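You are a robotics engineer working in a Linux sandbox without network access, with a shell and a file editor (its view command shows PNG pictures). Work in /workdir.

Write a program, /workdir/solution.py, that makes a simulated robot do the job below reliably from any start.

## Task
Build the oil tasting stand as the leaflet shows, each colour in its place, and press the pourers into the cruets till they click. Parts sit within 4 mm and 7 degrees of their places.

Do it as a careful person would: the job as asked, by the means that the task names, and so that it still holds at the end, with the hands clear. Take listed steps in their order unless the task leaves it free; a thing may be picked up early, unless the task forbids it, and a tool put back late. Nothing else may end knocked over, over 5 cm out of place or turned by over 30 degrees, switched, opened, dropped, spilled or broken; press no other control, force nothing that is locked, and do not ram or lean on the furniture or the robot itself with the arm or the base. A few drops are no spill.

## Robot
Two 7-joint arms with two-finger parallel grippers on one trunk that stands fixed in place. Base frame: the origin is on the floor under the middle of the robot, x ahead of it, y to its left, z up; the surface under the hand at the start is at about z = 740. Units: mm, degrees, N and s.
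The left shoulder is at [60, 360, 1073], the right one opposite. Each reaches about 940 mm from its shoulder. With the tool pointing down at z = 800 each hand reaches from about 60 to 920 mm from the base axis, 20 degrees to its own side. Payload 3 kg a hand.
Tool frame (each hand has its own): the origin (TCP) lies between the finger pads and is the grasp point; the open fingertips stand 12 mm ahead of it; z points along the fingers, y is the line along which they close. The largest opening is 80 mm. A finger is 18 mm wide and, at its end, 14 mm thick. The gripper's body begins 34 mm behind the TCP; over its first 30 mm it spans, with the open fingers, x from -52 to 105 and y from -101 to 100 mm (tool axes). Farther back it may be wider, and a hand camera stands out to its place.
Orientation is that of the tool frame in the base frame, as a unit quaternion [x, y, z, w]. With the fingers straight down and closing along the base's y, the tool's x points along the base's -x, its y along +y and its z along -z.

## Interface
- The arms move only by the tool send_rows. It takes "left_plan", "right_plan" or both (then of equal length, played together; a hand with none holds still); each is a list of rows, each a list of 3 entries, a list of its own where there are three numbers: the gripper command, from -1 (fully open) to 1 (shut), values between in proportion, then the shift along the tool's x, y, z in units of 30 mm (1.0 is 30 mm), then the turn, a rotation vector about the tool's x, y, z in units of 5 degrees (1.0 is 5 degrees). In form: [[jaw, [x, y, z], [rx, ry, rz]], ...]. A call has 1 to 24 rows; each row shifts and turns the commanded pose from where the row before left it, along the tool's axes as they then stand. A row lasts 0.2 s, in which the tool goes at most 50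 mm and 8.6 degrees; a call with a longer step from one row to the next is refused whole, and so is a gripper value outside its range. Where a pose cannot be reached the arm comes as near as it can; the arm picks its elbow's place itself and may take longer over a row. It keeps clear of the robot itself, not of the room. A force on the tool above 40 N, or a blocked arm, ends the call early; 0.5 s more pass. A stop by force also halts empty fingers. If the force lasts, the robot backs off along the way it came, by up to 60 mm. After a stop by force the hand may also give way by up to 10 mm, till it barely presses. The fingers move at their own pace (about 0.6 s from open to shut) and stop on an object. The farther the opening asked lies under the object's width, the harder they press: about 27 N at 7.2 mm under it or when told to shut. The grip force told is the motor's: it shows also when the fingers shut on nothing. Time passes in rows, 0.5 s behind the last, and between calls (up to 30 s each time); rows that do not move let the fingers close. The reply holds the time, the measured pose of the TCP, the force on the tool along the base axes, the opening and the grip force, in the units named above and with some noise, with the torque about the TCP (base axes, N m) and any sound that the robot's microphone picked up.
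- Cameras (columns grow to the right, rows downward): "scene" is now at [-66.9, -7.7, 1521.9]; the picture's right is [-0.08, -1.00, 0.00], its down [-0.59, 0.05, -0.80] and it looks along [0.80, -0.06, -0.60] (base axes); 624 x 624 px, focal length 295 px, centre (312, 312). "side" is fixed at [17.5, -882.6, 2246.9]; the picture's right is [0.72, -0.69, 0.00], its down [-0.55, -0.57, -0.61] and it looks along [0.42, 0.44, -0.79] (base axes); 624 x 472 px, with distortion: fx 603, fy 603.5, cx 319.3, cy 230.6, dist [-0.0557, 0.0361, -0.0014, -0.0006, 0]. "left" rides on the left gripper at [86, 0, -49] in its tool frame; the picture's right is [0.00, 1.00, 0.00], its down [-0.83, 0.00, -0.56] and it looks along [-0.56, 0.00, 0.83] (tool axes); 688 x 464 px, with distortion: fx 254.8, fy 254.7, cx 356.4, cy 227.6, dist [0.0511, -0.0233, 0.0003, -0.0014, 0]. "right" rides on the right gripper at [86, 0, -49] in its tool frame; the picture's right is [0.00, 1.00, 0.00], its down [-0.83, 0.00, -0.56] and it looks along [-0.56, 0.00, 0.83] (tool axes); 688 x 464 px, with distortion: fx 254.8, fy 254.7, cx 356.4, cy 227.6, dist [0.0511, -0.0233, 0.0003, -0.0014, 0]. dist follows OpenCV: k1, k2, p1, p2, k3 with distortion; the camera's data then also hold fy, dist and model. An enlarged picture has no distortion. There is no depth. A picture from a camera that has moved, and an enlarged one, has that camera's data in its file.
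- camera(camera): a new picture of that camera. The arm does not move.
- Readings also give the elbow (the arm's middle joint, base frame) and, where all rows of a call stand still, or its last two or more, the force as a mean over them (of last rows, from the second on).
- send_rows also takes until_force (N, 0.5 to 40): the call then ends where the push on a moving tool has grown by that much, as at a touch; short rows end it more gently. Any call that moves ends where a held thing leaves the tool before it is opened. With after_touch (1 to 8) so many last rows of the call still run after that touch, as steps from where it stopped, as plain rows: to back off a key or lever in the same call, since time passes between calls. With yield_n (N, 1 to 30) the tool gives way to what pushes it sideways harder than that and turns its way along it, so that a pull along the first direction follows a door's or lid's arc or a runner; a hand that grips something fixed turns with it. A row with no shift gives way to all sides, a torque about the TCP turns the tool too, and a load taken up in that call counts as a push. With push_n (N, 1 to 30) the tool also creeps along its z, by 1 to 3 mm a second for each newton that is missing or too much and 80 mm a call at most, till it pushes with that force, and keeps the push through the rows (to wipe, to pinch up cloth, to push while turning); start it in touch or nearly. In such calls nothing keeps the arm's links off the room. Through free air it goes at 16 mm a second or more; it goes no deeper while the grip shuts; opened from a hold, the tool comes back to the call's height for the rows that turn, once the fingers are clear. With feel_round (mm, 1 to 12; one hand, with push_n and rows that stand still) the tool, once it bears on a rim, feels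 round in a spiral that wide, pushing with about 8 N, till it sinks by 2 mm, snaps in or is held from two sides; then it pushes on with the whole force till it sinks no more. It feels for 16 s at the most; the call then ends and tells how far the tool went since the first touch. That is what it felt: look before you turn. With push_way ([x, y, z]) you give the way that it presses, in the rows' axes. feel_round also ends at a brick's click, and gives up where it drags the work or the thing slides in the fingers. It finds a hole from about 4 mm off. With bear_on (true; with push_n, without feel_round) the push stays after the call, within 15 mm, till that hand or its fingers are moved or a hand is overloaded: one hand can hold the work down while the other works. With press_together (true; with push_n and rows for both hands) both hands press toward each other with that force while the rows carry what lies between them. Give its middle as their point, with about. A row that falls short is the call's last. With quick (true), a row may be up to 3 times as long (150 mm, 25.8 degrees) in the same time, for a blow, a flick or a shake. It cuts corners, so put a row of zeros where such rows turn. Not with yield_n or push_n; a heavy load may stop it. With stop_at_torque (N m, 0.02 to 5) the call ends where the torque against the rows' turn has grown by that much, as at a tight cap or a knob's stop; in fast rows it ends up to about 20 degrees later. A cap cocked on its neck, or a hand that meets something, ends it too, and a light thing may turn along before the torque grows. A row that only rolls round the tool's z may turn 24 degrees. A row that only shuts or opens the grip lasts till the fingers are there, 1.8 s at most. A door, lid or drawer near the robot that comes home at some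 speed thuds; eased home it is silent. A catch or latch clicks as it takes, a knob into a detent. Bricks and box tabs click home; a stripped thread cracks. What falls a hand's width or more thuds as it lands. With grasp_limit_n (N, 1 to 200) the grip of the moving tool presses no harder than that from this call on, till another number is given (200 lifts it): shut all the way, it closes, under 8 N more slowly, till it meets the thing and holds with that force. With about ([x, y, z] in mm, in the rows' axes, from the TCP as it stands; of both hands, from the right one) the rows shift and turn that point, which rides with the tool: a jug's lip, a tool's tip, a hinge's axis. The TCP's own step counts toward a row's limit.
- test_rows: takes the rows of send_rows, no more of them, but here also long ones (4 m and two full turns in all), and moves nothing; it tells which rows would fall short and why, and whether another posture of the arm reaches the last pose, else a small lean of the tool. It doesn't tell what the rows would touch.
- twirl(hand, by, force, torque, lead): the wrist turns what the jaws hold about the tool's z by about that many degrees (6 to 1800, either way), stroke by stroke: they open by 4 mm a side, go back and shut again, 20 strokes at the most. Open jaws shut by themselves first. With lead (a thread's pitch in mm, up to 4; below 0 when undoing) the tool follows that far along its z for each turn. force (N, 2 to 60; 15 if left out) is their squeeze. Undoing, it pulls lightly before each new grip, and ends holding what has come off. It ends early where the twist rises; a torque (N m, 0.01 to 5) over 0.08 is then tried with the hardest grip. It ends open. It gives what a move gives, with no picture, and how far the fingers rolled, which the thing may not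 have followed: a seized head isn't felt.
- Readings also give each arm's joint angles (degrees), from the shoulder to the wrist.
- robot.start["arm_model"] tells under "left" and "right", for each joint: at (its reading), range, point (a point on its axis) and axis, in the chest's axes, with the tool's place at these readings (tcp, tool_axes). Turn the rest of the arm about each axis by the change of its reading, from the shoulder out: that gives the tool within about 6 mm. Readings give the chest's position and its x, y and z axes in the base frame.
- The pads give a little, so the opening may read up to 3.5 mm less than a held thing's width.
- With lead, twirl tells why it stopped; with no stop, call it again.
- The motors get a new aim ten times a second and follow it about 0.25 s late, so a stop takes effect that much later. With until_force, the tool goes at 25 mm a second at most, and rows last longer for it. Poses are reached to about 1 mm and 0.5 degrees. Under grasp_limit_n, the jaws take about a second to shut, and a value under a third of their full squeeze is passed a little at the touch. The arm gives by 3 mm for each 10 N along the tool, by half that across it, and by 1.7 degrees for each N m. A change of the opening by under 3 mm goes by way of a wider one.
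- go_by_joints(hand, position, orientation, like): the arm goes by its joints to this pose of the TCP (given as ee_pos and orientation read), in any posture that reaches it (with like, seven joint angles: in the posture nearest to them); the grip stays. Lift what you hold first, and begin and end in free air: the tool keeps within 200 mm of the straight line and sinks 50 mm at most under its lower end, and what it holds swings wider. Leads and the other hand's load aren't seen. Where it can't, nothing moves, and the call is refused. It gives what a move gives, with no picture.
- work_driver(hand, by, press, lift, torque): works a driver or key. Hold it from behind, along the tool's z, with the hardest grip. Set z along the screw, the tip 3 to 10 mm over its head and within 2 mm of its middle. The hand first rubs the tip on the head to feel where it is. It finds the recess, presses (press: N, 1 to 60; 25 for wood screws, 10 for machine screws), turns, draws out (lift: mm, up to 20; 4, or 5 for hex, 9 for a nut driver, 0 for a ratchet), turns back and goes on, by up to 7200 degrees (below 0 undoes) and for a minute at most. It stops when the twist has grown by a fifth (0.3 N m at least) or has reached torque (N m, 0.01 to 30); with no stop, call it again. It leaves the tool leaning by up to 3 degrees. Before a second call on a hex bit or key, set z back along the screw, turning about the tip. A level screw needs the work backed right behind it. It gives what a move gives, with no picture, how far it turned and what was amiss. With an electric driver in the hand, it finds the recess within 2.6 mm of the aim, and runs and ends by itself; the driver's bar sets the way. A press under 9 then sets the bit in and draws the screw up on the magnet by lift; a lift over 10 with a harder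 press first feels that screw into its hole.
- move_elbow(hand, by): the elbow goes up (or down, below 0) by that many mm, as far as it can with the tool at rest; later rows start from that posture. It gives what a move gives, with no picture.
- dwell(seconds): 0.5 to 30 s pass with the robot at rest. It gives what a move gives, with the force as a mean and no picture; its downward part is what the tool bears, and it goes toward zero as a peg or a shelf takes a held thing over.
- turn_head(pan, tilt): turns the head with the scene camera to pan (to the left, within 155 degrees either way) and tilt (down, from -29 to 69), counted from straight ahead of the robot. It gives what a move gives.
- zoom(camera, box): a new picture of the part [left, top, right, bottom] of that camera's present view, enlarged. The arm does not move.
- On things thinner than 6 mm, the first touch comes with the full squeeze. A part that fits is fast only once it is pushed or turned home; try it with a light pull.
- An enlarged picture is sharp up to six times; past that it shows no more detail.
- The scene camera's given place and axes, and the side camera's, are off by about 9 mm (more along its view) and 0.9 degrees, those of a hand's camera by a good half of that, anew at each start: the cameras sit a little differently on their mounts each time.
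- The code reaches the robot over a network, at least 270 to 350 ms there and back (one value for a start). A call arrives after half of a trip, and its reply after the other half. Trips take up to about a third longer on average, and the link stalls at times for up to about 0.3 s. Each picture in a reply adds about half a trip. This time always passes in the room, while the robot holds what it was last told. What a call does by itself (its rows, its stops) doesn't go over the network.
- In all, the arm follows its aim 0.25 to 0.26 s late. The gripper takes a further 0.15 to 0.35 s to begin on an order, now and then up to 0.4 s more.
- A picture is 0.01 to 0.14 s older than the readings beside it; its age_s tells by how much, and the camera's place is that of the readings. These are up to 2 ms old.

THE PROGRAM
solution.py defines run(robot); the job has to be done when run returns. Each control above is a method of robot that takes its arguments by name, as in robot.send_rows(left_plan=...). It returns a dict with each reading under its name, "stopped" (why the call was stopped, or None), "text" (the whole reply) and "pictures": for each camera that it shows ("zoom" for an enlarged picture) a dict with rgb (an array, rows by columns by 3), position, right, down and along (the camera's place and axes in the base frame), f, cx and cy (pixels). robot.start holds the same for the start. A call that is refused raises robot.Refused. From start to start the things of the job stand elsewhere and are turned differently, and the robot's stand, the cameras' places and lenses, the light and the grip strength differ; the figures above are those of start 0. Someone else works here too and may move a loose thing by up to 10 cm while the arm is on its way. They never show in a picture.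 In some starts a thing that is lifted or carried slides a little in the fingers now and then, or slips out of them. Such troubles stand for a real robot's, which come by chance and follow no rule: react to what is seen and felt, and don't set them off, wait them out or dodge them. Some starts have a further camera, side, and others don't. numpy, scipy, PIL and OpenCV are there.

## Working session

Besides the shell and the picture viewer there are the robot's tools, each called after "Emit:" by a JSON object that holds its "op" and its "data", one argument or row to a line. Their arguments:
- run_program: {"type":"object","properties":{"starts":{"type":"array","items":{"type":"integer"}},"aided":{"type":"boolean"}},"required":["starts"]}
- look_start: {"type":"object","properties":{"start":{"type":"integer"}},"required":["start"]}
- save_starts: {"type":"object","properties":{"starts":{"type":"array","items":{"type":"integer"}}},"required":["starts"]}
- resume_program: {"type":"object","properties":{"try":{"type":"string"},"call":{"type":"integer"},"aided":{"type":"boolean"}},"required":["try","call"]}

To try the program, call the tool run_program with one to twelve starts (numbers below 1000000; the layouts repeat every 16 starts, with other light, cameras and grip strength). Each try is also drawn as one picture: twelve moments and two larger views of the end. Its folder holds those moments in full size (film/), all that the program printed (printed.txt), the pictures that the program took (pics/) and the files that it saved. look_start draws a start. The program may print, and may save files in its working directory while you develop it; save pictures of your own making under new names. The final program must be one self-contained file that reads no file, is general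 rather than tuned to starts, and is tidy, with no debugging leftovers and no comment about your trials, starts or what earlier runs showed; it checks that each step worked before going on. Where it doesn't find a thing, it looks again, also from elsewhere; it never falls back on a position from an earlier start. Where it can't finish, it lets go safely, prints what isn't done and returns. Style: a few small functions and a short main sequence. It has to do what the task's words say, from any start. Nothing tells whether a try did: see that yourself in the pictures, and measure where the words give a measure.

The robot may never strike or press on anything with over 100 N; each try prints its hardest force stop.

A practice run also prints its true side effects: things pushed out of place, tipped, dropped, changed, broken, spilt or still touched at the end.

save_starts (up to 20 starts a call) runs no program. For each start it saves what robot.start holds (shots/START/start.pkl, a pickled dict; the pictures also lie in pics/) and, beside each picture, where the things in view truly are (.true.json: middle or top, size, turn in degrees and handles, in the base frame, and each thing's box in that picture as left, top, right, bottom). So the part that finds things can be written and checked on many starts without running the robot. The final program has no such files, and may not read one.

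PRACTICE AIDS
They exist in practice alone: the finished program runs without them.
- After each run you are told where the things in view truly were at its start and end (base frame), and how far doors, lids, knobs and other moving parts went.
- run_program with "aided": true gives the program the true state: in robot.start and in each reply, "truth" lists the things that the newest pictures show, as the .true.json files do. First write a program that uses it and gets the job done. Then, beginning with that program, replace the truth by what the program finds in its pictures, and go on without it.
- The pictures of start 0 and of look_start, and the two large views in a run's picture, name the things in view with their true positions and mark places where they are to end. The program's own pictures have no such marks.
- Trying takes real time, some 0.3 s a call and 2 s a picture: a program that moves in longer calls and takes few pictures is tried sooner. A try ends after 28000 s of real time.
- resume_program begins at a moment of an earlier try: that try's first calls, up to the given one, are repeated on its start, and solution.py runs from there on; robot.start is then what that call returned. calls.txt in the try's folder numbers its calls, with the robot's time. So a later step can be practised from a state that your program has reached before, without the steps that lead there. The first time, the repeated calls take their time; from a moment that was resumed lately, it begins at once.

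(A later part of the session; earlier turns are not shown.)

Emit:
{"op": "run_program", "data": {
  "starts": [509,511,513,503],
  "aided": true
}}

```text
start 509: the program ran to its end; ended at 561 s after 295 calls; force stops 0; side effects: none; picture: runs/021_start509/film.png
truly, at the start (base frame, mm): oak post middle [836.0, 222.0, 782.0], turned -115.0 degrees; oak post middle [890.0, -283.0, 782.0], turned -96.0 degrees; cruet rail middle [881.0, -44.0, 757.0], turned -86.0 degrees; lemon oil cruet middle [944.0, 206.0, 797.0], turned -86.0 degrees; dipping dish middle [786.0, -312.0, 755.0], turned -78.0 degrees; lemon tile middle [740.0, -465.0, 765.0], turned -90.0 degrees; basil oil cruet middle [684.0, 248.0, 797.0], turned -115.0 degrees; dipping dish middle [683.0, -294.0, 755.0], turned -104.0 degrees; basil tile middle [640.0, -465.0, 765.0], turned -90.0 degrees; chilli oil cruet middle [814.0, 281.0, 797.0], turned -77.0 degrees; dipping dish middle [583.0, -303.0, 755.0], turned -73.0 degrees; chilli tile middle [790.0, -465.0, 765.0], turned -90.0 degrees; garlic oil cruet middle [665.0, 371.0, 797.0], turned -82.0 degrees; dipping dish middle [706.0, -391.0, 755.0], turned -76.0 degrees; garlic tile middle [690.0, -465.0, 765.0], turned -90.0 degrees; tasting sign middle [865.0, -385.0, 855.0], turned -90.0 degrees
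truly, at the end (base frame, mm): oak post middle [755.0, 106.0, 792.0], turned -89.0 degrees; oak post middle [755.0, -206.0, 792.0], turned -90.0 degrees; cruet rail middle [881.0, -44.0, 757.0], turned -86.0 degrees; lemon oil cruet middle [944.0, 206.0, 797.0], turned -86.0 degrees; dipping dish middle [686.0, 53.0, 765.0], turned -47.0 degrees; lemon tile middle [640.0, 51.0, 770.0], turned -90.0 degrees; basil oil cruet middle [684.0, 248.0, 797.0], turned -115.0 degrees; dipping dish middle [686.0, -17.0, 765.0], turned -75.0 degrees; basil tile middle [640.0, -17.0, 770.0], turned -90.0 degrees; chilli oil cruet middle [814.0, 281.0, 797.0], turned -77.0 degrees; dipping dish middle [685.0, -84.0, 765.0], turned -43.0 degrees; chilli tile middle [639.0, -85.0, 770.0], turned -90.0 degrees; garlic oil cruet middle [665.0, 371.0, 797.0], turned -82.0 degrees; dipping dish middle [685.0, -151.0, 765.0], turned -1.0 degrees; garlic tile middle [638.0, -153.0, 770.0], turned -91.0 degrees; tasting sign middle [865.0, -385.0, 855.0], turned -90.0 degrees
Not done: oak rail, yellow cruet, green cruet, red cruet, blue cruet, steel pourer, steel pourer, steel pourer, steel pourer, slate sign.
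calls 296 robot time 561.1 cpu 94

start 511: the program ran to its end; ended at 288 s after 126 calls; force stops 0; side effects: none; picture: runs/021_start511/film.png
truly, at the start (base frame, mm): oak post middle [800.0, 250.0, 782.0], turned -99.0 degrees; oak post middle [845.0, -287.0, 782.0], turned -114.0 degrees; cruet rail middle [881.0, -47.0, 757.0], turned -92.0 degrees; lemon oil cruet middle [859.0, 250.0, 797.0], turned -67.0 degrees; dipping dish middle [702.0, -306.0, 755.0], turned -98.0 degrees; lemon tile middle [740.0, -465.0, 765.0], turned -90.0 degrees; basil oil cruet middle [656.0, 247.0, 797.0], turned -89.0 degrees; dipping dish middle [605.0, -298.0, 755.0], turned -90.0 degrees; basil tile middle [640.0, -465.0, 765.0], turned -90.0 degrees; chilli oil cruet middle [877.0, 370.0, 797.0], turned -116.0 degrees; dipping dish middle [787.0, -395.0, 755.0], turned -102.0 degrees; chilli tile middle [790.0, -465.0, 765.0], turned -90.0 degrees; garlic oil cruet middle [696.0, 383.0, 797.0], turned -70.0 degrees; dipping dish middle [670.0, -382.0, 755.0], turned -109.0 degrees; garlic tile middle [690.0, -465.0, 765.0], turned -90.0 degrees; tasting sign middle [865.0, -385.0, 855.0], turned -90.0 degrees
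truly, at the end (base frame, mm): oak post middle [800.0, 250.0, 782.0], turned -99.0 degrees; oak post middle [845.0, -287.0, 782.0], turned -114.0 degrees; cruet rail middle [881.0, -47.0, 757.0], turned -92.0 degrees; lemon oil cruet middle [859.0, 250.0, 797.0], turned -67.0 degrees; dipping dish middle [702.0, -306.0, 755.0], turned -98.0 degrees; lemon tile middle [740.0, -465.0, 765.0], turned -90.0 degrees; basil oil cruet middle [656.0, 247.0, 797.0], turned -89.0 degrees; dipping dish middle [605.0, -298.0, 755.0], turned -90.0 degrees; basil tile middle [638.0, -12.0, 770.0], turned -90.0 degrees; chilli oil cruet middle [877.0, 370.0, 797.0], turned -116.0 degrees; dipping dish middle [787.0, -395.0, 755.0], turned -102.0 degrees; chilli tile middle [638.0, -80.0, 770.0], turned -90.0 degrees; garlic oil cruet middle [696.0, 383.0, 797.0], turned -70.0 degrees; dipping dish middle [670.0, -382.0, 755.0], turned -109.0 degrees; garlic tile middle [638.0, -148.0, 770.0], turned -90.0 degrees; tasting sign middle [865.0, -385.0, 855.0], turned -90.0 degrees
Trouble: no tile can be found and reached.
Trouble: no tile can be found and reached.
Giving up: the tile step cannot be finished.
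Not done: yellow tile, yellow dish, green dish, red dish, blue dish, oak post, oak post, oak rail, yellow cruet, green cruet, red cruet, blue cruet, steel pourer, steel pourer, steel pourer, steel pourer, slate sign.
calls 127 robot time 287.9 cpu 80

start 513: the program ran to its end; ended at 462 s after 165 calls; force stops 0; side effects: none; picture: runs/021_start513/film.png
truly, at the start (base frame, mm): oak post middle [850.0, 165.0, 782.0], turned -103.0 degrees; oak post middle [878.0, -247.0, 782.0], turned -80.0 degrees; cruet rail middle [884.0, -43.0, 757.0], turned -90.0 degrees; lemon oil cruet middle [845.0, 260.0, 797.0], turned -126.0 degrees; dipping dish middle [725.0, -289.0, 755.0], turned -111.0 degrees; lemon tile middle [740.0, -465.0, 765.0], turned -90.0 degrees; basil oil cruet middle [678.0, 304.0, 797.0], turned -60.0 degrees; dipping dish middle [622.0, -294.0, 755.0], turned -72.0 degrees; basil tile middle [640.0, -465.0, 765.0], turned -90.0 degrees; chilli oil cruet middle [833.0, 365.0, 797.0], turned -77.0 degrees; dipping dish middle [727.0, -380.0, 755.0], turned -89.0 degrees; chilli tile middle [790.0, -465.0, 765.0], turned -90.0 degrees; garlic oil cruet middle [712.0, 412.0, 797.0], turned -67.0 degrees; dipping dish middle [639.0, -378.0, 755.0], turned -104.0 degrees; garlic tile middle [690.0, -465.0, 765.0], turned -90.0 degrees; tasting sign middle [865.0, -385.0, 855.0], turned -90.0 degrees
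truly, at the end (base frame, mm): oak post middle [850.0, 165.0, 782.0], turned -103.0 degrees; oak post middle [878.0, -247.0, 782.0], turned -80.0 degrees; cruet rail middle [884.0, -43.0, 757.0], turned -90.0 degrees; lemon oil cruet middle [845.0, 260.0, 797.0], turned -126.0 degrees; dipping dish middle [725.0, -289.0, 755.0], turned -111.0 degrees; lemon tile middle [638.0, 52.0, 770.0], turned -90.0 degrees; basil oil cruet middle [678.0, 304.0, 797.0], turned -60.0 degrees; dipping dish middle [622.0, -294.0, 755.0], turned -72.0 degrees; basil tile middle [634.0, -376.0, 780.0], turned -66.0 degrees; chilli oil cruet middle [833.0, 365.0, 797.0], turned -77.0 degrees; dipping dish middle [727.0, -380.0, 755.0], turned -89.0 degrees; chilli tile middle [638.0, -85.0, 770.0], turned -90.0 degrees; garlic oil cruet middle [712.0, 412.0, 797.0], turned -67.0 degrees; dipping dish middle [639.0, -378.0, 755.0], turned -103.0 degrees; garlic tile middle [638.0, -152.0, 770.0], turned -90.0 degrees; tasting sign middle [865.0, -385.0, 855.0], turned -90.0 degrees
Trouble: the green tile is no longer in the fingers.
Trouble: the green tile is not where it was.
Trouble: no tile can be found and reached.
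Trouble: no tile can be found and reached.
Giving up: the tile step cannot be finished.
Not done: green tile, yellow dish, green dish, red dish, blue dish, oak post, oak post, oak rail, yellow cruet, green cruet, red cruet, blue cruet, steel pourer, steel pourer, steel pourer, steel pourer, slate sign.
calls 166 robot time 461.6 cpu 211

start 503: the program ran to its end; ended at 600 s after 301 calls; force stops 0; side effects: none; picture: runs/021_start503/film.png
truly, at the start (base frame, mm): oak post middle [829.0, 180.0, 782.0], turned -66.0 degrees; oak post middle [826.0, -346.0, 782.0], turned -126.0 degrees; cruet rail middle [884.0, -73.0, 757.0], turned -90.0 degrees; lemon oil cruet middle [830.0, 262.0, 797.0], turned -78.0 degrees; dipping dish middle [723.0, -306.0, 755.0], turned -90.0 degrees; lemon tile middle [740.0, -465.0, 765.0], turned -90.0 degrees; basil oil cruet middle [725.0, 276.0, 797.0], turned -128.0 degrees; dipping dish middle [642.0, -279.0, 755.0], turned -83.0 degrees; basil tile middle [640.0, -465.0, 765.0], turned -90.0 degrees; chilli oil cruet middle [916.0, 376.0, 797.0], turned -92.0 degrees; dipping dish middle [737.0, -386.0, 755.0], turned -111.0 degrees; chilli tile middle [790.0, -465.0, 765.0], turned -90.0 degrees; garlic oil cruet middle [844.0, 360.0, 797.0], turned -69.0 degrees; dipping dish middle [566.0, -369.0, 755.0], turned -92.0 degrees; garlic tile middle [690.0, -465.0, 765.0], turned -90.0 degrees; tasting sign middle [865.0, -385.0, 855.0], turned -90.0 degrees
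truly, at the end (base frame, mm): oak post middle [749.0, 105.0, 792.0], turned -89.0 degrees; oak post middle [754.0, -207.0, 792.0], turned -89.0 degrees; cruet rail middle [884.0, -73.0, 757.0], turned -90.0 degrees; lemon oil cruet middle [830.0, 262.0, 797.0], turned -78.0 degrees; dipping dish middle [680.0, 50.0, 765.0], turned -59.0 degrees; lemon tile middle [634.0, 50.0, 770.0], turned -89.0 degrees; basil oil cruet middle [725.0, 276.0, 797.0], turned -128.0 degrees; dipping dish middle [682.0, -17.0, 765.0], turned -13.0 degrees; basil tile middle [636.0, -18.0, 770.0], turned -89.0 degrees; chilli oil cruet middle [916.0, 376.0, 797.0], turned -92.0 degrees; dipping dish middle [682.0, -85.0, 765.0], turned -35.0 degrees; chilli tile middle [636.0, -86.0, 770.0], turned -89.0 degrees; garlic oil cruet middle [844.0, 360.0, 797.0], turned -69.0 degrees; dipping dish middle [683.0, -153.0, 765.0], turned -61.0 degrees; garlic tile middle [637.0, -155.0, 770.0], turned -89.0 degrees; tasting sign middle [865.0, -385.0, 855.0], turned -90.0 degrees
Not done: oak rail, yellow cruet, green cruet, red cruet, blue cruet, steel pourer, steel pourer, steel pourer, steel pourer, slate sign.
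calls 302 robot time 599.7 cpu 92
```

```bash
cd /workdir; rm -f v/a.png; export OMP_NUM_THREADS=1 OPENBLAS_NUM_THREADS=1; python3 dev/notes.py "
for s in (509,511,513,503): digest((21,s))
n=(21,511); tell(n,name='tile',tags=('search','plan','pre'))
e=[e for e in notes(n) if e['tag']=='trouble'][0]; b=restore(n,e); b.rooms={}; b.step=TILES
for t in b.things(): print(t.kind and str(t),six(t.pose)) if abs(t.pose[1,3]+400)<130 else 0
part=b.loose(TILES)[0]; print(part,[(round(c,1),a.side) for c,a,g,h in holds(b,part,part.pose,True)])
n=(21,513); c=[e['call'] for e in notes(n) if e['tag']=='trouble']; print(c)
tell(n,c[0]-3,name='green tile',tags=('search','plan','pre','fallen'))
cs=[e['call'] for e in notes(n) if e['tag'] in('pre','search') and e['name']=='green tile' and e['call']>c[0]]
sheet([overlay(n,c) for c in cs[:2]]+[overlay(n,cs[1]-1,None) if 0 else cv2.imread(picfile(n,cs[1]-1))]+[cv2.imread(picfile(n,c[0]+1))],2,.9)
"
```

```text
509 60:rtiR l13.7 l14.6 | 167:gdiR l8.3 y0.2 | 210:opoL l11.5 | 254:opoR l12.1 l14.2 l12.4 l12.9 l14.0 l12.8 f0.1
511 32:btiR l14.6 | 73:gtiR hold0.81(1 0 -3)1 l15.1 l15.0 l15.4 l15.2 l14.9 l14.4 f0.9 after0.78(-1 5)'' TROUBLE TROUBLE
513 36:btiR l14.6 | 58:rtiR hold0.81(-1 0 -5)0 l13.3 l14.3 | 84:gtiR TROUBLE | 110:gtiR pre0.28 TROUBLE | 130:ytiR TROUBLE TROUBLE
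503 36:btiR l14.5 | 150:gdiR l8.6 y7.9 l8.2 y8.0 l9.0 y8.1 | 187:ydiR l9.3 y8.6 l9.3 y8.7 l9.4 y7.3 l12.7 l11.5 l11.9 f4.5 y3.9 after0.83(-5 -2)'' | 237:opoL host0.71(-6 -1) l11.2
31 search red tile (0.63)(790 -465 744) 
31 search blue tile (0.61)(689 -465 744) 
31 search yellow tile (0.60)(740 -464 744) 
31 search green tile (0.57)(639 -464 744) 
32 plan blue tile (0.70)(689 -465 744) right 0 [ -0. -25.  -0.] 0
36 pre blue tile (0.73) d(1.3 0.8 0.0) r(0.0 0.0 0.4) vsT(0.8 0.7 -0.6) 
54 plan red tile (6.66)(790 -465 744) right 1 [ -0. -30.  -0.] 0
58 pre red tile (0.77) d(1.0 0.2 0.0) r(0.0 0.0 0.5) vsT(0.9 0.4 -0.6) 
73 plan green tile (4.97)(639 -464 744) right 1 [ -0. -25.  -0.] 0
77 pre green tile (0.77) d(1.7 -0.3 0.0) r(0.0 0.0 0.5) vsT(0.5 0.2 -0.6) 
124 pre yellow tile (0.59) d(0.1 0.2 0.0) r(0.0 0.0 -1.1) vsT(-0.3 0.7 -0.6) 
yellow tile [ 739.62 -464.5   744.36    0.      0.      0.99]
yellow dish [ 701.57 -304.91  739.36    0.      0.      0.  ]
green dish [ 605.07 -297.44  739.36    0.      0.      0.  ]
red dish [ 787.52 -394.88  739.36    0.      0.      0.  ]
blue dish [ 670.21 -382.22  739.36    0.      0.      0.  ]
oak post [ 845.92 -286.8   739.36    0.      0.    -20.73]
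slate sign [ 862.46 -383.8   744.36    0.      0.      0.07]
None [ 862.46 -383.8   744.36    0.      0.      0.07]
None [ 739.62 -464.5   744.36    0.      0.      0.99]
None [ 690.83 -464.25  744.36    0.      0.     -0.05]
None [ 790.91 -464.64  744.36    0.      0.      0.01]
None [ 640.54 -464.82  744.36    0.      0.      0.14]
yellow tile [(np.float64(1.8), 'right'), (np.float64(1.5), 'right'), (np.float64(1.3), 'right'), (np.float64(1.0), 'right'), (np.float64(0.8), 'right'), (np.float64(0.5), 'right'), (np.float64(0.5), 'right'), (np.float64(0.8), 'right'), (np.float64(1.0), 'right'), (np.float64(1.3), 'right'), (np.float64(1.9), 'right'), (np.float64(2.8), 'right'), (np.float64(3.8), 'right'), (np.float64(3.5), 'right'), (np.float64(3.3), 'right'), (np.float64(3.0), 'right'), (np.float64(2.8), 'right'), (np.float64(2.5), 'right'), (np.float64(2.5), 'right'), (np.float64(2.8), 'right'), (np.float64(3.0), 'right'), (np.float64(3.3), 'right'), (np.float64(3.9), 'right'), (np.float64(4.8), 'right')]
[95, 113, 148, 164]
106 fallen green tile (0.19)(630 -351 745) 0.0
106 fallen green tile (640 -17 750) 0.0
106 fallen green tile (641 51 750) 0.0
106 fallen green tile (0.22)(619 -368 740) 0.03
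106 fallen green tile  0.03
106 fallen green tile  0.03
106 fallen green tile  0.03
106 fallen green tile  0.03
106 fallen green tile  0.03
106 fallen green tile (0.25)(610 -373 749) 0.1
106 fallen green tile  0.1
106 fallen green tile  0.1
106 fallen green tile  0.1
106 fallen green tile  0.1
106 fallen green tile  0.1
106 search green tile (0.19)(630 -351 745) 
109 fallen green tile (0.28)(616 -386 745) 0.0
109 fallen green tile (640 -17 750) 0.0
109 fallen green tile (641 51 750) 0.0
109 fallen green tile (0.35)(626 -351 742) 0.03
109 fallen green tile  0.03
109 fallen green tile  0.03
109 fallen green tile  0.03
109 fallen green tile  0.03
109 fallen green tile  0.03
109 fallen green tile (0.41)(626 -354 744) 0.1
109 fallen green tile  0.1
109 fallen green tile  0.1
109 fallen green tile  0.1
109 fallen green tile  0.1
109 fallen green tile  0.1
109 search green tile (0.32)(626 -351 742) 
110 plan green tile (16.25) d(36.1 0.0 0.0) r(0.0 -0.0 40.8) right 6 [-59. -84.  84.] 0
113 fallen green tile (0.11)(602 -376 742) 0
113 fallen green tile (0.35)(636 -404 745) 0.08
113 fallen green tile (640 -17 750) 0.08
113 fallen green tile (641 51 750) 0.08
113 fallen green tile (0.37)(610 -334 733) 0.11
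113 fallen green tile  0.11
113 fallen green tile  0.11
113 fallen green tile  0.11
113 fallen green tile  0.11
113 fallen green tile  0.11
113 fallen green tile (0.46)(615 -339 743) 0.18
113 fallen green tile  0.18
113 fallen green tile  0.18
113 fallen green tile  0.18
113 fallen green tile  0.18
113 fallen green tile  0.18
113 pre green tile (0.28) d(-10.6 12.3 0.7) r(-29.2 -4.1 83.5) vsT(-18.8 37.1 -7.9) tilt50 
127 fallen green tile (0.21)(607 -366 740) 0
127 fallen green tile (0.23)(635 -402 745) 0.08
127 fallen green tile (641 -17 750) 0.08
127 fallen green tile (641 51 750) 0.08
127 fallen green tile (0.21)(631 -349 740) 0.11
127 fallen green tile  0.11
127 fallen green tile  0.11
127 fallen green tile  0.11
127 fallen green tile  0.11
127 fallen green tile  0.11
127 fallen green tile (0.28)(618 -378 747) 0.18
127 fallen green tile  0.18
127 fallen green tile  0.18
127 fallen green tile  0.18
127 fallen green tile  0.18
127 fallen green tile  0.18
127 pre green tile (0.21) d(-19.1 -14.9 -2.8) r(-6.6 -2.7 171.0) vsT(-27.3 9.9 -11.4) tilt50 
127 fallen green tile (0.23)(635 -402 745) 0.0
127 fallen green tile (641 -17 750) 0.0
127 fallen green tile (641 51 750) 0.0
127 fallen green tile (0.22)(631 -349 740) 0.03
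127 fallen green tile  0.03
127 fallen green tile  0.03
127 fallen green tile  0.03
127 fallen green tile  0.03
127 fallen green tile  0.03
127 fallen green tile (0.32)(619 -380 747) 0.1
127 fallen green tile  0.1
127 fallen green tile  0.1
127 fallen green tile  0.1
127 fallen green tile  0.1
127 fallen green tile  0.1
127 search green tile (0.23)(635 -402 745) 
129 fallen green tile (0.26)(616 -387 745) 0.0
129 fallen green tile (641 -17 750) 0.0
129 fallen green tile (641 51 750) 0.0
129 fallen green tile (0.35)(625 -353 742) 0.03
129 fallen green tile  0.03
129 fallen green tile  0.03
129 fallen green tile  0.03
129 fallen green tile  0.03
129 fallen green tile  0.03
129 fallen green tile (0.38)(604 -383 750) 0.1
129 fallen green tile  0.1
129 fallen green tile  0.1
129 fallen green tile  0.1
129 fallen green tile  0.1
129 fallen green tile  0.1
129 search green tile (0.32)(625 -353 742) 
161 fallen green tile (0.09)(626 -383 742) 0
161 fallen green tile (0.16)(633 -350 745) 0.08
161 fallen green tile (639 -17 750) 0.08
161 fallen green tile (0.14)(619 -365 740) 0.11
161 fallen green tile  0.11
161 fallen green tile  0.11
161 fallen green tile  0.11
161 fallen green tile  0.11
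161 fallen green tile  0.11
161 fallen green tile (0.19)(631 -408 749) 0.18
161 fallen green tile  0.18
161 fallen green tile  0.18
161 fallen green tile  0.18
161 fallen green tile  0.18
161 fallen green tile  0.18
161 pre green tile (0.09) d(1.1 -30.4 0.0) r(0.0 -0.0 -82.1) vsT(-8.3 -7.1 -8.6) tilt50 
161 fallen green tile (0.16)(633 -350 745) 0.0
161 fallen green tile (639 -17 750) 0.0
161 fallen green tile (0.13)(619 -365 740) 0.03
161 fallen green tile  0.03
161 fallen green tile  0.03
161 fallen green tile  0.03
161 fallen green tile  0.03
161 fallen green tile  0.03
161 fallen green tile (0.18)(606 -375 749) 0.1
161 fallen green tile  0.1
161 fallen green tile  0.1
161 fallen green tile  0.1
161 fallen green tile  0.1
161 fallen green tile  0.1
161 search green tile (0.16)(633 -350 745) 
164 fallen green tile (0.26)(620 -365 745) 0.0
164 fallen green tile (639 -17 750) 0.0
164 fallen green tile (0.36)(624 -353 742) 0.03
164 fallen green tile  0.03
164 fallen green tile  0.03
164 fallen green tile  0.03
164 fallen green tile  0.03
164 fallen green tile  0.03
164 fallen green tile (0.42)(633 -355 750) 0.1
164 fallen green tile  0.1
164 fallen green tile  0.1
164 fallen green tile  0.1
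164 fallen green tile  0.1
164 fallen green tile  0.1
164 search green tile (0.33)(624 -353 742) Traceback (most recent call last):
  File "/workdir/dev/notes.py", line 65, in <module>
    if __name__=='__main__': exec(sys.argv[1])
                             ~~~~^^^^^^^^^^^^^
  File "<string>", line 10, in <module>
  File "/workdir/lg.py", line 11, in picfile
    def picfile(n,i): return picmap(n)[i]
                             ~~~~~~~~~^^^
KeyError: 108
```

View /workdir/v/a.png

```text
The path /workdir/v/a.png does not exist. Please provide a valid path.
```

```bash
cd /workdir; ls; wc -l src/*.py; ls runs | tail -30; cat build.sh
```

```text
__pycache__
ba0.pkl
ba0.py
ba1.py
build.sh
colours.py
dev
dims.py
explib.py
lg.py
meas.py
montage.py
pics
plantest.py
runs
shots
showlog.py
solution.py
src
start0
v
  351 src/a_geometry.py
   32 src/b0_camera.py
  307 src/b1_view.py
  107 src/c_plan.py
   95 src/d_arm.py
  224 src/e_bench.py
  410 src/f_job.py
 1526 total
016_start411
017_start500
017_start501
017_start502
017_start503
018_start503
019_start504
019_start505
019_start506
019_start507
019_start508
019_start509
019_start510
019_start511
019_start512
019_start513
019_start514
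019_start515
020_start506
020_start507
020_start509
020_start514
021_start503
021_start509
021_start511
021_start513
keep_012.py
src_013
src_015
src_016
#!/bin/sh
# dev build: program plus recorder; with an argument, also the drop hook
cd /workdir && cat src/*.py > solution.py
if [ -n "$1" ]; then printf '\n%s\n' "$1" >> solution.py; cat dev/drop.py >> solution.py; fi
cat dev/record.py >> solution.py && python3 -m py_compile solution.py && wc -l solution.py
```

```bash
cd /workdir; cat src/f_job.py
```

```text
# ---------------------------------------------------------------- choosing a grasp

# Where a part is to go (a seat on the board, or else a spot to wait on), the hand's pose on it,
# and by how much it is turned about its axis on the way.
Plan = namedtuple("Plan", "cost part seat spot arm grip hand spin")
LET_GO = 8.0                                # the fingers open this much wider to let go
EASY, DETOUR = 9.0, 6.0                     # what an easy plan costs at most; what setting a part aside adds


def way_off(part, pose, hand, frame=UPRIGHT):
    """The shift up the frame's z that takes the hand clear of a part at this pose."""
    top = ((apply(pose, part.shape.corners) - hand[:3, 3]) @ frame[:3, 2]).max()
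    return frame[:3, 2] * (top + (54 if fallen(pose) else 32))


def taking(part, pose, grip, hand):
    """The hand's pose on a part at this pose, and the shift by which it comes and goes."""
    take = pose @ turn(y=-grip.tip) @ hand
    return take, way_off(part, pose, take, pose @ grip.frame)


def putting(part, pose, hand):
    """The same for putting it there."""
    return pose @ hand, np.maximum(way_off(part, pose, pose @ hand), (0, 0, part.kind.entry + 10))


def neighbours(bench, part, pose):
    """The points of other things that may be in the hand's way at a part."""
    own_rack = part.kind.rack if bench.is_ready(part, pose) else None
    points = np.concatenate([apply(thing.pose, thing.shape.skin) for thing in bench.things(part)
                             if thing.shape is not own_rack])
    near = np.linalg.norm(points[:, :2] - pose[:2, 3], axis=1) < 380
    return points[near & (points[:, 2] > min(part.shape.lowest(pose), bench.table + BOARD_TOP) + 1)]


def awkwardness(bench, arm, pose, off, opening, obstacles):
    """How much is against the hand coming to a pose in a straight line, from this far off."""
    cost = max(strain(arm, pose), strain(arm, shift(*off) @ pose))
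    if cost == np.inf or headroom(bench, pose, corners_of(finger_boxes(opening))) < -5:
        return np.inf
    key = arm, opening, *pose.round(2).flat, *off.round()
    if key not in bench.rooms:
        way = [shift(*off * t) @ pose for t in np.linspace(0, 1, 4)]
        bench.rooms[key] = clearance(bench, arm, way, opening, obstacles)
    return cost + max(12 - bench.rooms[key], 0) ** 2 / 16 if bench.rooms[key] > 2 else np.inf


def holds(bench, part, start, firm=False):
    """The ways to take hold of a part at the start: the cost of each, the arm, the grip and the hand's pose."""
    here, found = neighbours(bench, part, start), []
    grips = [grip for grip in part.kind.grips if lean(start @ grip.frame) < 50 and grip.firm >= firm]
    for arm, grip in itertools.product(bench.arms, grips):
        for pitch in grip.pitches:
            against = grip.cost + abs(pitch - np.mean(grip.pitches)) / 20
            takes = [(against + awkwardness(bench, arm, *taking(part, start, grip, hand), grip.opening, here), hand)
                     for hand in grip.hands(pitch)]
            takes = sorted(takes, key=lambda take: take[0])[:1 if len(grip.spins) > 1 else None]
            found += [(cost, arm, grip, hand) for cost, hand in takes if cost < np.inf]
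    return found


def plans(bench, part, ways, seat=None, spot=None):
    """The plans that put a part, held in one of these ways, in a seat or down on a spot."""
    goal = bench.place(part.kind, seat) if spot is None else spot
    there = neighbours(bench, part, goal)
    for first, arm, grip, hand in ways:
        suits = grip.firm or (seat is None and grip.lying == fallen(goal))
        for spin in ((0,) if fallen(goal) else grip.spins) if suits else ():
            cost = awkwardness(bench, arm, *putting(part, goal @ turn(z=spin), hand), grip.width + LET_GO, there)
            if cost < np.inf:
                yield Plan(first + cost + DETOUR * (seat is None), part, seat, spot, arm, grip, hand, spin)


def target(bench, plan):
    return (bench.place(plan.part.kind, plan.seat) if plan.spot is None else plan.spot) @ turn(z=plan.spin)


def own_seats(bench, part):
    return [seat for seat in bench.free_seats(part.kind) if part.colour == (part.kind.colour or bench.colours[seat])]


def vacant_racks(bench, part):
    return [rack.pose for rack in bench.fixtures if rack.shape is part.kind.rack
            and all(distance(rack.pose, other.pose) > 20 for other in bench.loose(part.kind))]


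def free_spots(bench, part):
    """Poses on clear places of the table in which a part could wait, the nearest first."""
    shape, (x, y) = part.shape, part.pose[:2, 3]
    places = itertools.product(np.arange(570, max(x, 720), 35), y + np.arange(-280, 281, 35))
    rests = [rest for rest in part.kind.rests if lean(rest) < lean(part.pose) + 45]
    for place, rest in itertools.product(sorted(places, key=lambda at: np.hypot(at[0] - x, at[1] - y)), rests):
        spot = shape.resting(shift(*place - apply(rest, shape.middle)[:2]) @ rest, bench.table)
        skin = apply(spot, shape.skin[::5])
        if skin[:, 0].min() > 535 and abs(place[1]) < max(abs(y) + 1, 400) and bench.gaps(skin, part).min() > 16:
            yield spot


def detours(bench, part):
    """The plans that set a part aside, on the nearest spot from which it is easy to go on, or at least possible."""
    def onward(spot):
        goals = [(seat, None) for seat in own_seats(bench, part)] + [(None, rack) for rack in racks if fallen(spot)]
        firm_ways = holds(bench, part, spot, firm=True)
        return (plan.cost for goal in goals for plan in plans(bench, part, firm_ways, *goal))

    ways, racks = holds(bench, part, part.pose), vacant_racks(bench, part)
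    if not ways:
        return []
    spots = racks + list(itertools.islice(free_spots(bench, part), 300 if fallen(part.pose) else 45))
    limits = [(EASY - 3, 18), (20, np.inf)] if fallen(part.pose) else [(EASY - 3, np.inf)]
    for (most_on, most_there), spot in itertools.product(limits, spots):
        if any(cost < most_on for cost in onward(spot)):
            found = [plan for plan in plans(bench, part, ways, spot=spot) if plan.cost < most_there]
            if found:
                return found
    return []


def options(bench, kind, parts):
    """The next moves for some parts. Seats are filled from right to left; a part that is hard to get at is set aside."""
    found = []
    for seat in bench.free_seats(kind):
        found += [plan for part in parts if seat in own_seats(bench, part)
                  for plan in plans(bench, part, holds(bench, part, part.pose, firm=True), seat)]
        if any(plan.cost < EASY or fallen(plan.part.pose) for plan in found):
            return found
    return found + [plan for part in parts for plan in detours(bench, part)]


def in_reach(bench, plan):
    take, off = taking(plan.part, plan.part.pose, plan.grip, plan.hand)
    put, up = putting(plan.part, target(bench, plan), plan.hand)
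    return plan.arm.reaches(shift(*off) @ take, take, shift(*off) @ take, shift(*up) @ put, put)


def choose(bench, kind):
    """The next move of a step; a part that has gone astray comes first."""
    bench.rooms = {}
    astray = [part for part in bench.loose(kind) if not bench.is_ready(part, part.pose)]
    found = sorted(options(bench, kind, astray) or options(bench, kind, bench.loose(kind)), key=lambda plan: plan.cost)
    if not found:
        raise Trouble(f"no {kind.name} can be found and reached")
    return next((plan for plan in found[:12] if in_reach(bench, plan)), found[0])


# ---------------------------------------------------------------- taking a part

def is_gone(bench, view, part):
    """Whether a place where a part should plainly show holds nothing of its colour."""
    core = apply(part.pose, part.shape.core)
    shown = view.shows(core, bench.things(part))
    return shown.mean() > 0.5 and sample(view.mask(part.colour), view.project(core))[shown].mean() < 0.05


def vantage(bench, arm, pose):
    """A free pose at or over the given one from which the hand's camera looks straight down."""
    poses = [shift(*pose[:3, 3] + (0, 0, up)) @ attitude(heading(pose) + 180, 25) for up in range(0, 140, 20)]
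    return next((one for one in poses
                 if strain(arm, one) < np.inf and clearance(bench, arm, [one], arm.opening, bench.obstacles()) > 15), pose)


def approach(bench, plan, wary):
    """Brings the open hand over the part and looks. Returns whether the plan still holds."""
    def against(pose):
        way = taking(part, pose, plan.grip, plan.hand)
        return awkwardness(bench, arm, *way, plan.grip.opening, neighbours(bench, part, pose))

    arm, part, expected = plan.arm, plan.part, plan.part.pose
    take, off = taking(part, part.pose, plan.grip, plan.hand)
    arm.opening = plan.grip.opening
    travel(bench, arm, vantage(bench, arm, shift(*off) @ take) if plan.grip.lying else shift(*off) @ take)
    close, wide = arm.camera.look(apply(part.pose, part.shape.corners), 30), arm.camera.look()
    if not look_again(bench, [close, wide], part):
        raise Trouble(f"the {part} is not where it was")
    for other in bench.loose() if wary else ():
        if other is not part and distance(other.pose, part.pose) < 220 and is_gone(bench, wide, other):
            raise Trouble(f"the {other} is not where it was")
    return (distance(part.pose, expected) < 5 and angle(part.pose, expected) < 10
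            and against(part.pose) < against(expected) + 1.5)


def pick_up(bench, plan):
    arm, part = plan.arm, plan.part
    take, off = taking(part, part.pose, plan.grip, plan.hand)
    travel(bench, arm, shift(*off - 8 * unit(off)) @ take)
    arm.slide((take - arm.pose)[:3, 3], 5, until_force=6)
    LOG('down', part, 0, arm.pose, take)
    if distance(arm.pose, take) > (8 if fallen(part.pose) else 4):
        raise Trouble(f"the fingers met something on their way down to the {part}")
    arm.grip(SHUT)
    if abs(arm.gap - plan.grip.width) > 4:
        raise Trouble(f"the fingers did not close on the {part}")
    short = (inv(take) @ arm.pose)[:3, 3] * (1, 0, 1)
    arm.carry(part, arm.pose @ shift(*-short) @ inv(plan.hand))
    arm.slide(off, 10)


# ---------------------------------------------------------------- putting it in

AIMS = (0, 0), (1.5, 0), (-1.5, 0), (0, 1.5), (0, -1.5), (0, 0)


def slides(plan):
    """How far down the part may have slid while the fingers still hold the same piece of it."""
    tips = apply(plan.grip.frame, np.array(plan.grip.at))[2]
    feet, tops = plan.part.shape.boxes[:, :, 2].T
    least = 0 if plan.part.last is None else -6             # a dropped part may have lain higher than it seemed
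    return np.arange(least, max(tops[feet < max(tips, 1)].max() - tips, 7), 6)


def check_hold(bench, plan):
    """Sees how the part lies in the fingers now: as before, slid down, or swung round. Returns the hand's view."""
    arm, part = plan.arm, plan.part
    corners, others = apply(part.pose, part.shape.corners), bench.things(part)
    grasped, pivot = arm.pose @ inv(plan.hand), shift(*arm.pose[:3, 3]) @ turn(z=heading(arm.pose))
    swing, spin = min(120 / distance(arm.pose, part.pose), 2), 1.5 if part.kind.yaws else 0
    cases = [(part.pose, (2, 1, 1, swing / 3, swing, spin), 0),
             *((shift(z=-by) @ grasped, (2, 1, 3, swing / 3, swing, spin), 0.05) for by in slides(plan)),
             *((pivot @ shift(z=-2) @ turn(y=by) @ inv(pivot) @ grasped, (5, 1, 8, 1, 10, spin), 0.12)
               for by in (-16, 0, 16, 32))]
    if plan.grip.edge_on:
        support, pose = likeliest(bench.head.look(corners, 40), part.shape, cases, others + arm.hand(), pivot)
        LOG('head', part, support, pose, part.pose)
        cases = [(pose, (0, 1.5, 0, swing / 2, 0, spin), 0)] if support > SEEN else cases
    view = arm.camera.look(corners, 45)
    support, pose = likeliest(view, part.shape, cases, others, pivot)
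    LOG('hold', part, [support], pose, part.pose)
    if support < SEEN:
        raise Trouble(f"it cannot be seen how the {part} lies in the fingers")
    arm.carry(part, pose)
    return view


def check_host(bench, host, place, view):
    """Sees where the thing that is to take a part in stands now."""
    play = np.array((1, 1, 0, 0, 0, 0.25 if host.kind.yaws else 0))
    cases = [(host.pose, 2 * play, 0), (host.pose, 5 * play, 0.06)]
    support, pose = likeliest(view, host.shape, cases, bench.things(host), place)
    LOG('host', host, support, pose @ inv(host.pose) @ place, place)
    if support < SEEN:
        raise Trouble(f"the {host} is not where it was")
    bench.note(host, pose)


def insert(arm, goal, entry, feel=2.5):
    """Lowers the load into its place. If it meets the rim, tries a little to each side and then feels round.
    Returns whether it went in."""
    def height():
        return arm.load.pose[2, 3] - goal[2, 3]

    def ease_down(if_under):
        if 1.5 + entry / 30 < height() < if_under:
            arm.press(7, int(np.clip(height() / 2, 8, 24)), yield_n=1)
            LOG('yield', arm.load, 0, arm.load.pose, goal)

    for x, y in AIMS:
        arm.go(shift(x, y, entry + 7) @ goal @ inv(arm.hold))
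        for above, gain in ((entry + 5, 1), (entry + 3, 0.6)):
            arm.slide((shift(x, y, above) @ goal - arm.load.pose)[:3, 3] * (gain, gain, 1), 5)
        LOG('aim', arm.load, 0, arm.load.pose, goal)
        arm.slide((0, 0, -height() - 5), 2, until_force=5)
        LOG('lowered', arm.load, 0, arm.load.pose, goal)
        ease_down(entry - 4)
        if not entry or height() < entry / 2:
            break
    else:
        arm.press(7, 3, feel_round=feel)
        LOG('felt', arm.load, 0, arm.load.pose, goal)
        ease_down(entry - 3)
    return height() < max(5, entry / 4)


def clicked(arm):
    return arm.heard.rfind("snap") > arm.heard.rfind("pop")


def click_home(plan):
    """Presses a pourer till it clicks: as it is held, or else with the fingertips on its collar."""
    arm = plan.arm
    if not clicked(arm):
        arm.press(12, 3, feel_round=4)
        LOG('pressed', arm.load, 1, arm.pose, arm.pose)
    if not clicked(arm):
        arm.grip(plan.grip.width + LET_GO)
        arm.slide((0, 0, 20), 10)
        arm.grip(13)
        arm.slide((0, 0, -35), 2, until_force=12)
        LOG('pressed', plan.part, 2, arm.pose, arm.pose)


def let_go(plan):
    arm = plan.arm
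    arm.grip(max(arm.gap, plan.grip.width) + LET_GO)
    arm.slide(way_off(plan.part, arm.pose @ inv(plan.hand), arm.pose), 15)


def set_down(bench, plan, spot):
    """Puts the load down on a spot or, where there is no way there, straight down."""
    arm, part, rack = plan.arm, plan.part, plan.part.kind.rack
    entry = rack.height - part.shape.lowest(UPRIGHT) if rack and bench.is_ready(part, spot) else 0
    goal = spot @ turn(y=-plan.grip.tip)
    try:
        travel(bench, arm, shift(z=entry + 20) @ goal @ inv(arm.hold))
        with contextlib.suppress(Trouble):
            check_hold(bench, plan)
        insert(arm, goal, entry)
        part.pose = spot
    except Trouble:
        if arm.load:
            arm.slide((0, 0, bench.table - part.shape.lowest(part.pose)), 3, until_force=4)
        raise
    finally:
        let_go(plan)


def lower_in(bench, plan):
    """Holds the load over its seat, looks, and lowers it in; after a miss it looks again and feels more widely."""
    arm, part, kind = plan.arm, plan.part, plan.part.kind
    hover, feel = shift(z=kind.entry + 12), 2.5
    for _ in range(7):
        travel(bench, arm, hover @ target(bench, plan) @ inv(arm.hold))
        view = check_hold(bench, plan)
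        check_host(bench, bench.host(kind, plan.seat), target(bench, plan), view)
        goal = target(bench, plan)
        if distance(part.pose, hover @ goal) < 5 and angle(part.pose, goal) < 4:
            if insert(arm, goal, kind.entry, feel):
                return
            arm.slide((0, 0, (hover @ goal - part.pose)[2, 3]), 10)
            feel = 5
    raise Trouble(f"the {part} does not go in")


def put_in(bench, plan):
    """Builds the load in, lets go, and checks that it sits in its place."""
    arm, part, kind = plan.arm, plan.part, plan.part.kind
    arm.heard = ""
    lower_in(bench, plan)
    goal = target(bench, plan)
    if kind is POURERS:
        click_home(plan)
    let_go(plan)
    view = arm.camera.look(apply(part.pose, part.shape.corners), 25)
    support, part.pose = likeliest(view, part.shape, [(goal, (4, 4, 0, 0, 0, 1 if kind.yaws else 0), 0)],
                                   bench.things(part))
    LOG('after', part, support, part.pose, goal, arm.heard)
    if support < SEEN or distance(part.pose, goal) > 7:
        raise Trouble(f"the {part} does not sit in its place")
    if kind is POURERS and not clicked(arm):
        raise Trouble(f"the {part} has not clicked")
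    part.seat = plan.seat


def move(bench, plan):
    """Carries a plan out. Whatever happens, the hand ends empty and clear of the part."""
    origin = plan.part.pose
    try:
        pick_up(bench, plan)
        if plan.spot is None:
            put_in(bench, plan)
        else:
            set_down(bench, plan, target(bench, plan))
    except Trouble:
        if plan.arm.load:
            set_down(bench, plan, origin)
        else:
            let_go(plan)
        raise


def build(bench, kind):
    """One step of the leaflet: puts in all parts of a kind. After a trouble it looks round afresh."""
    bench.step, troubles = kind, 0
    for _ in range(len(kind.seats) + 20):
        plan = None
        try:
            plan = choose(bench, kind)
            LOG('plan', plan.part, plan.cost, plan.part.pose, plan.spot, plan.arm.side, kind.grips.index(plan.grip), rotvec(plan.hand @ turn(x=180)).round(), plan.spin)
            if approach(bench, plan, wary=troubles < 2):
                move(bench, plan)
        except Trouble as trouble:
            print(f"Trouble: {trouble}.")
            LOG('trouble', None, 0, None, None, str(trouble))
            troubles += 1 if plan else 3
            if troubles > 5:
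                break
            survey(bench)
            if not bench.loose(kind):
                break
        if not bench.free_seats(kind):
            return
    raise Trouble(f"the {kind.name} step cannot be finished")


def run(robot):
    bench = Bench(robot)
    try:
        get_ready(bench)
        survey(bench)
        for kind in STEPS:
            build(bench, kind)
    except (Trouble, robot.Refused) as trouble:
        print(f"Giving up: {trouble}.")
    try:
        park(bench, bench.arms)
    except (Trouble, robot.Refused) as trouble:
        print(f"The hands stay where they are: {trouble}.")
    left = ", ".join(str(part) for part in bench.parts if part.seat is None)
    print(f"Not done: {left}." if left else "The stand is built.")
```

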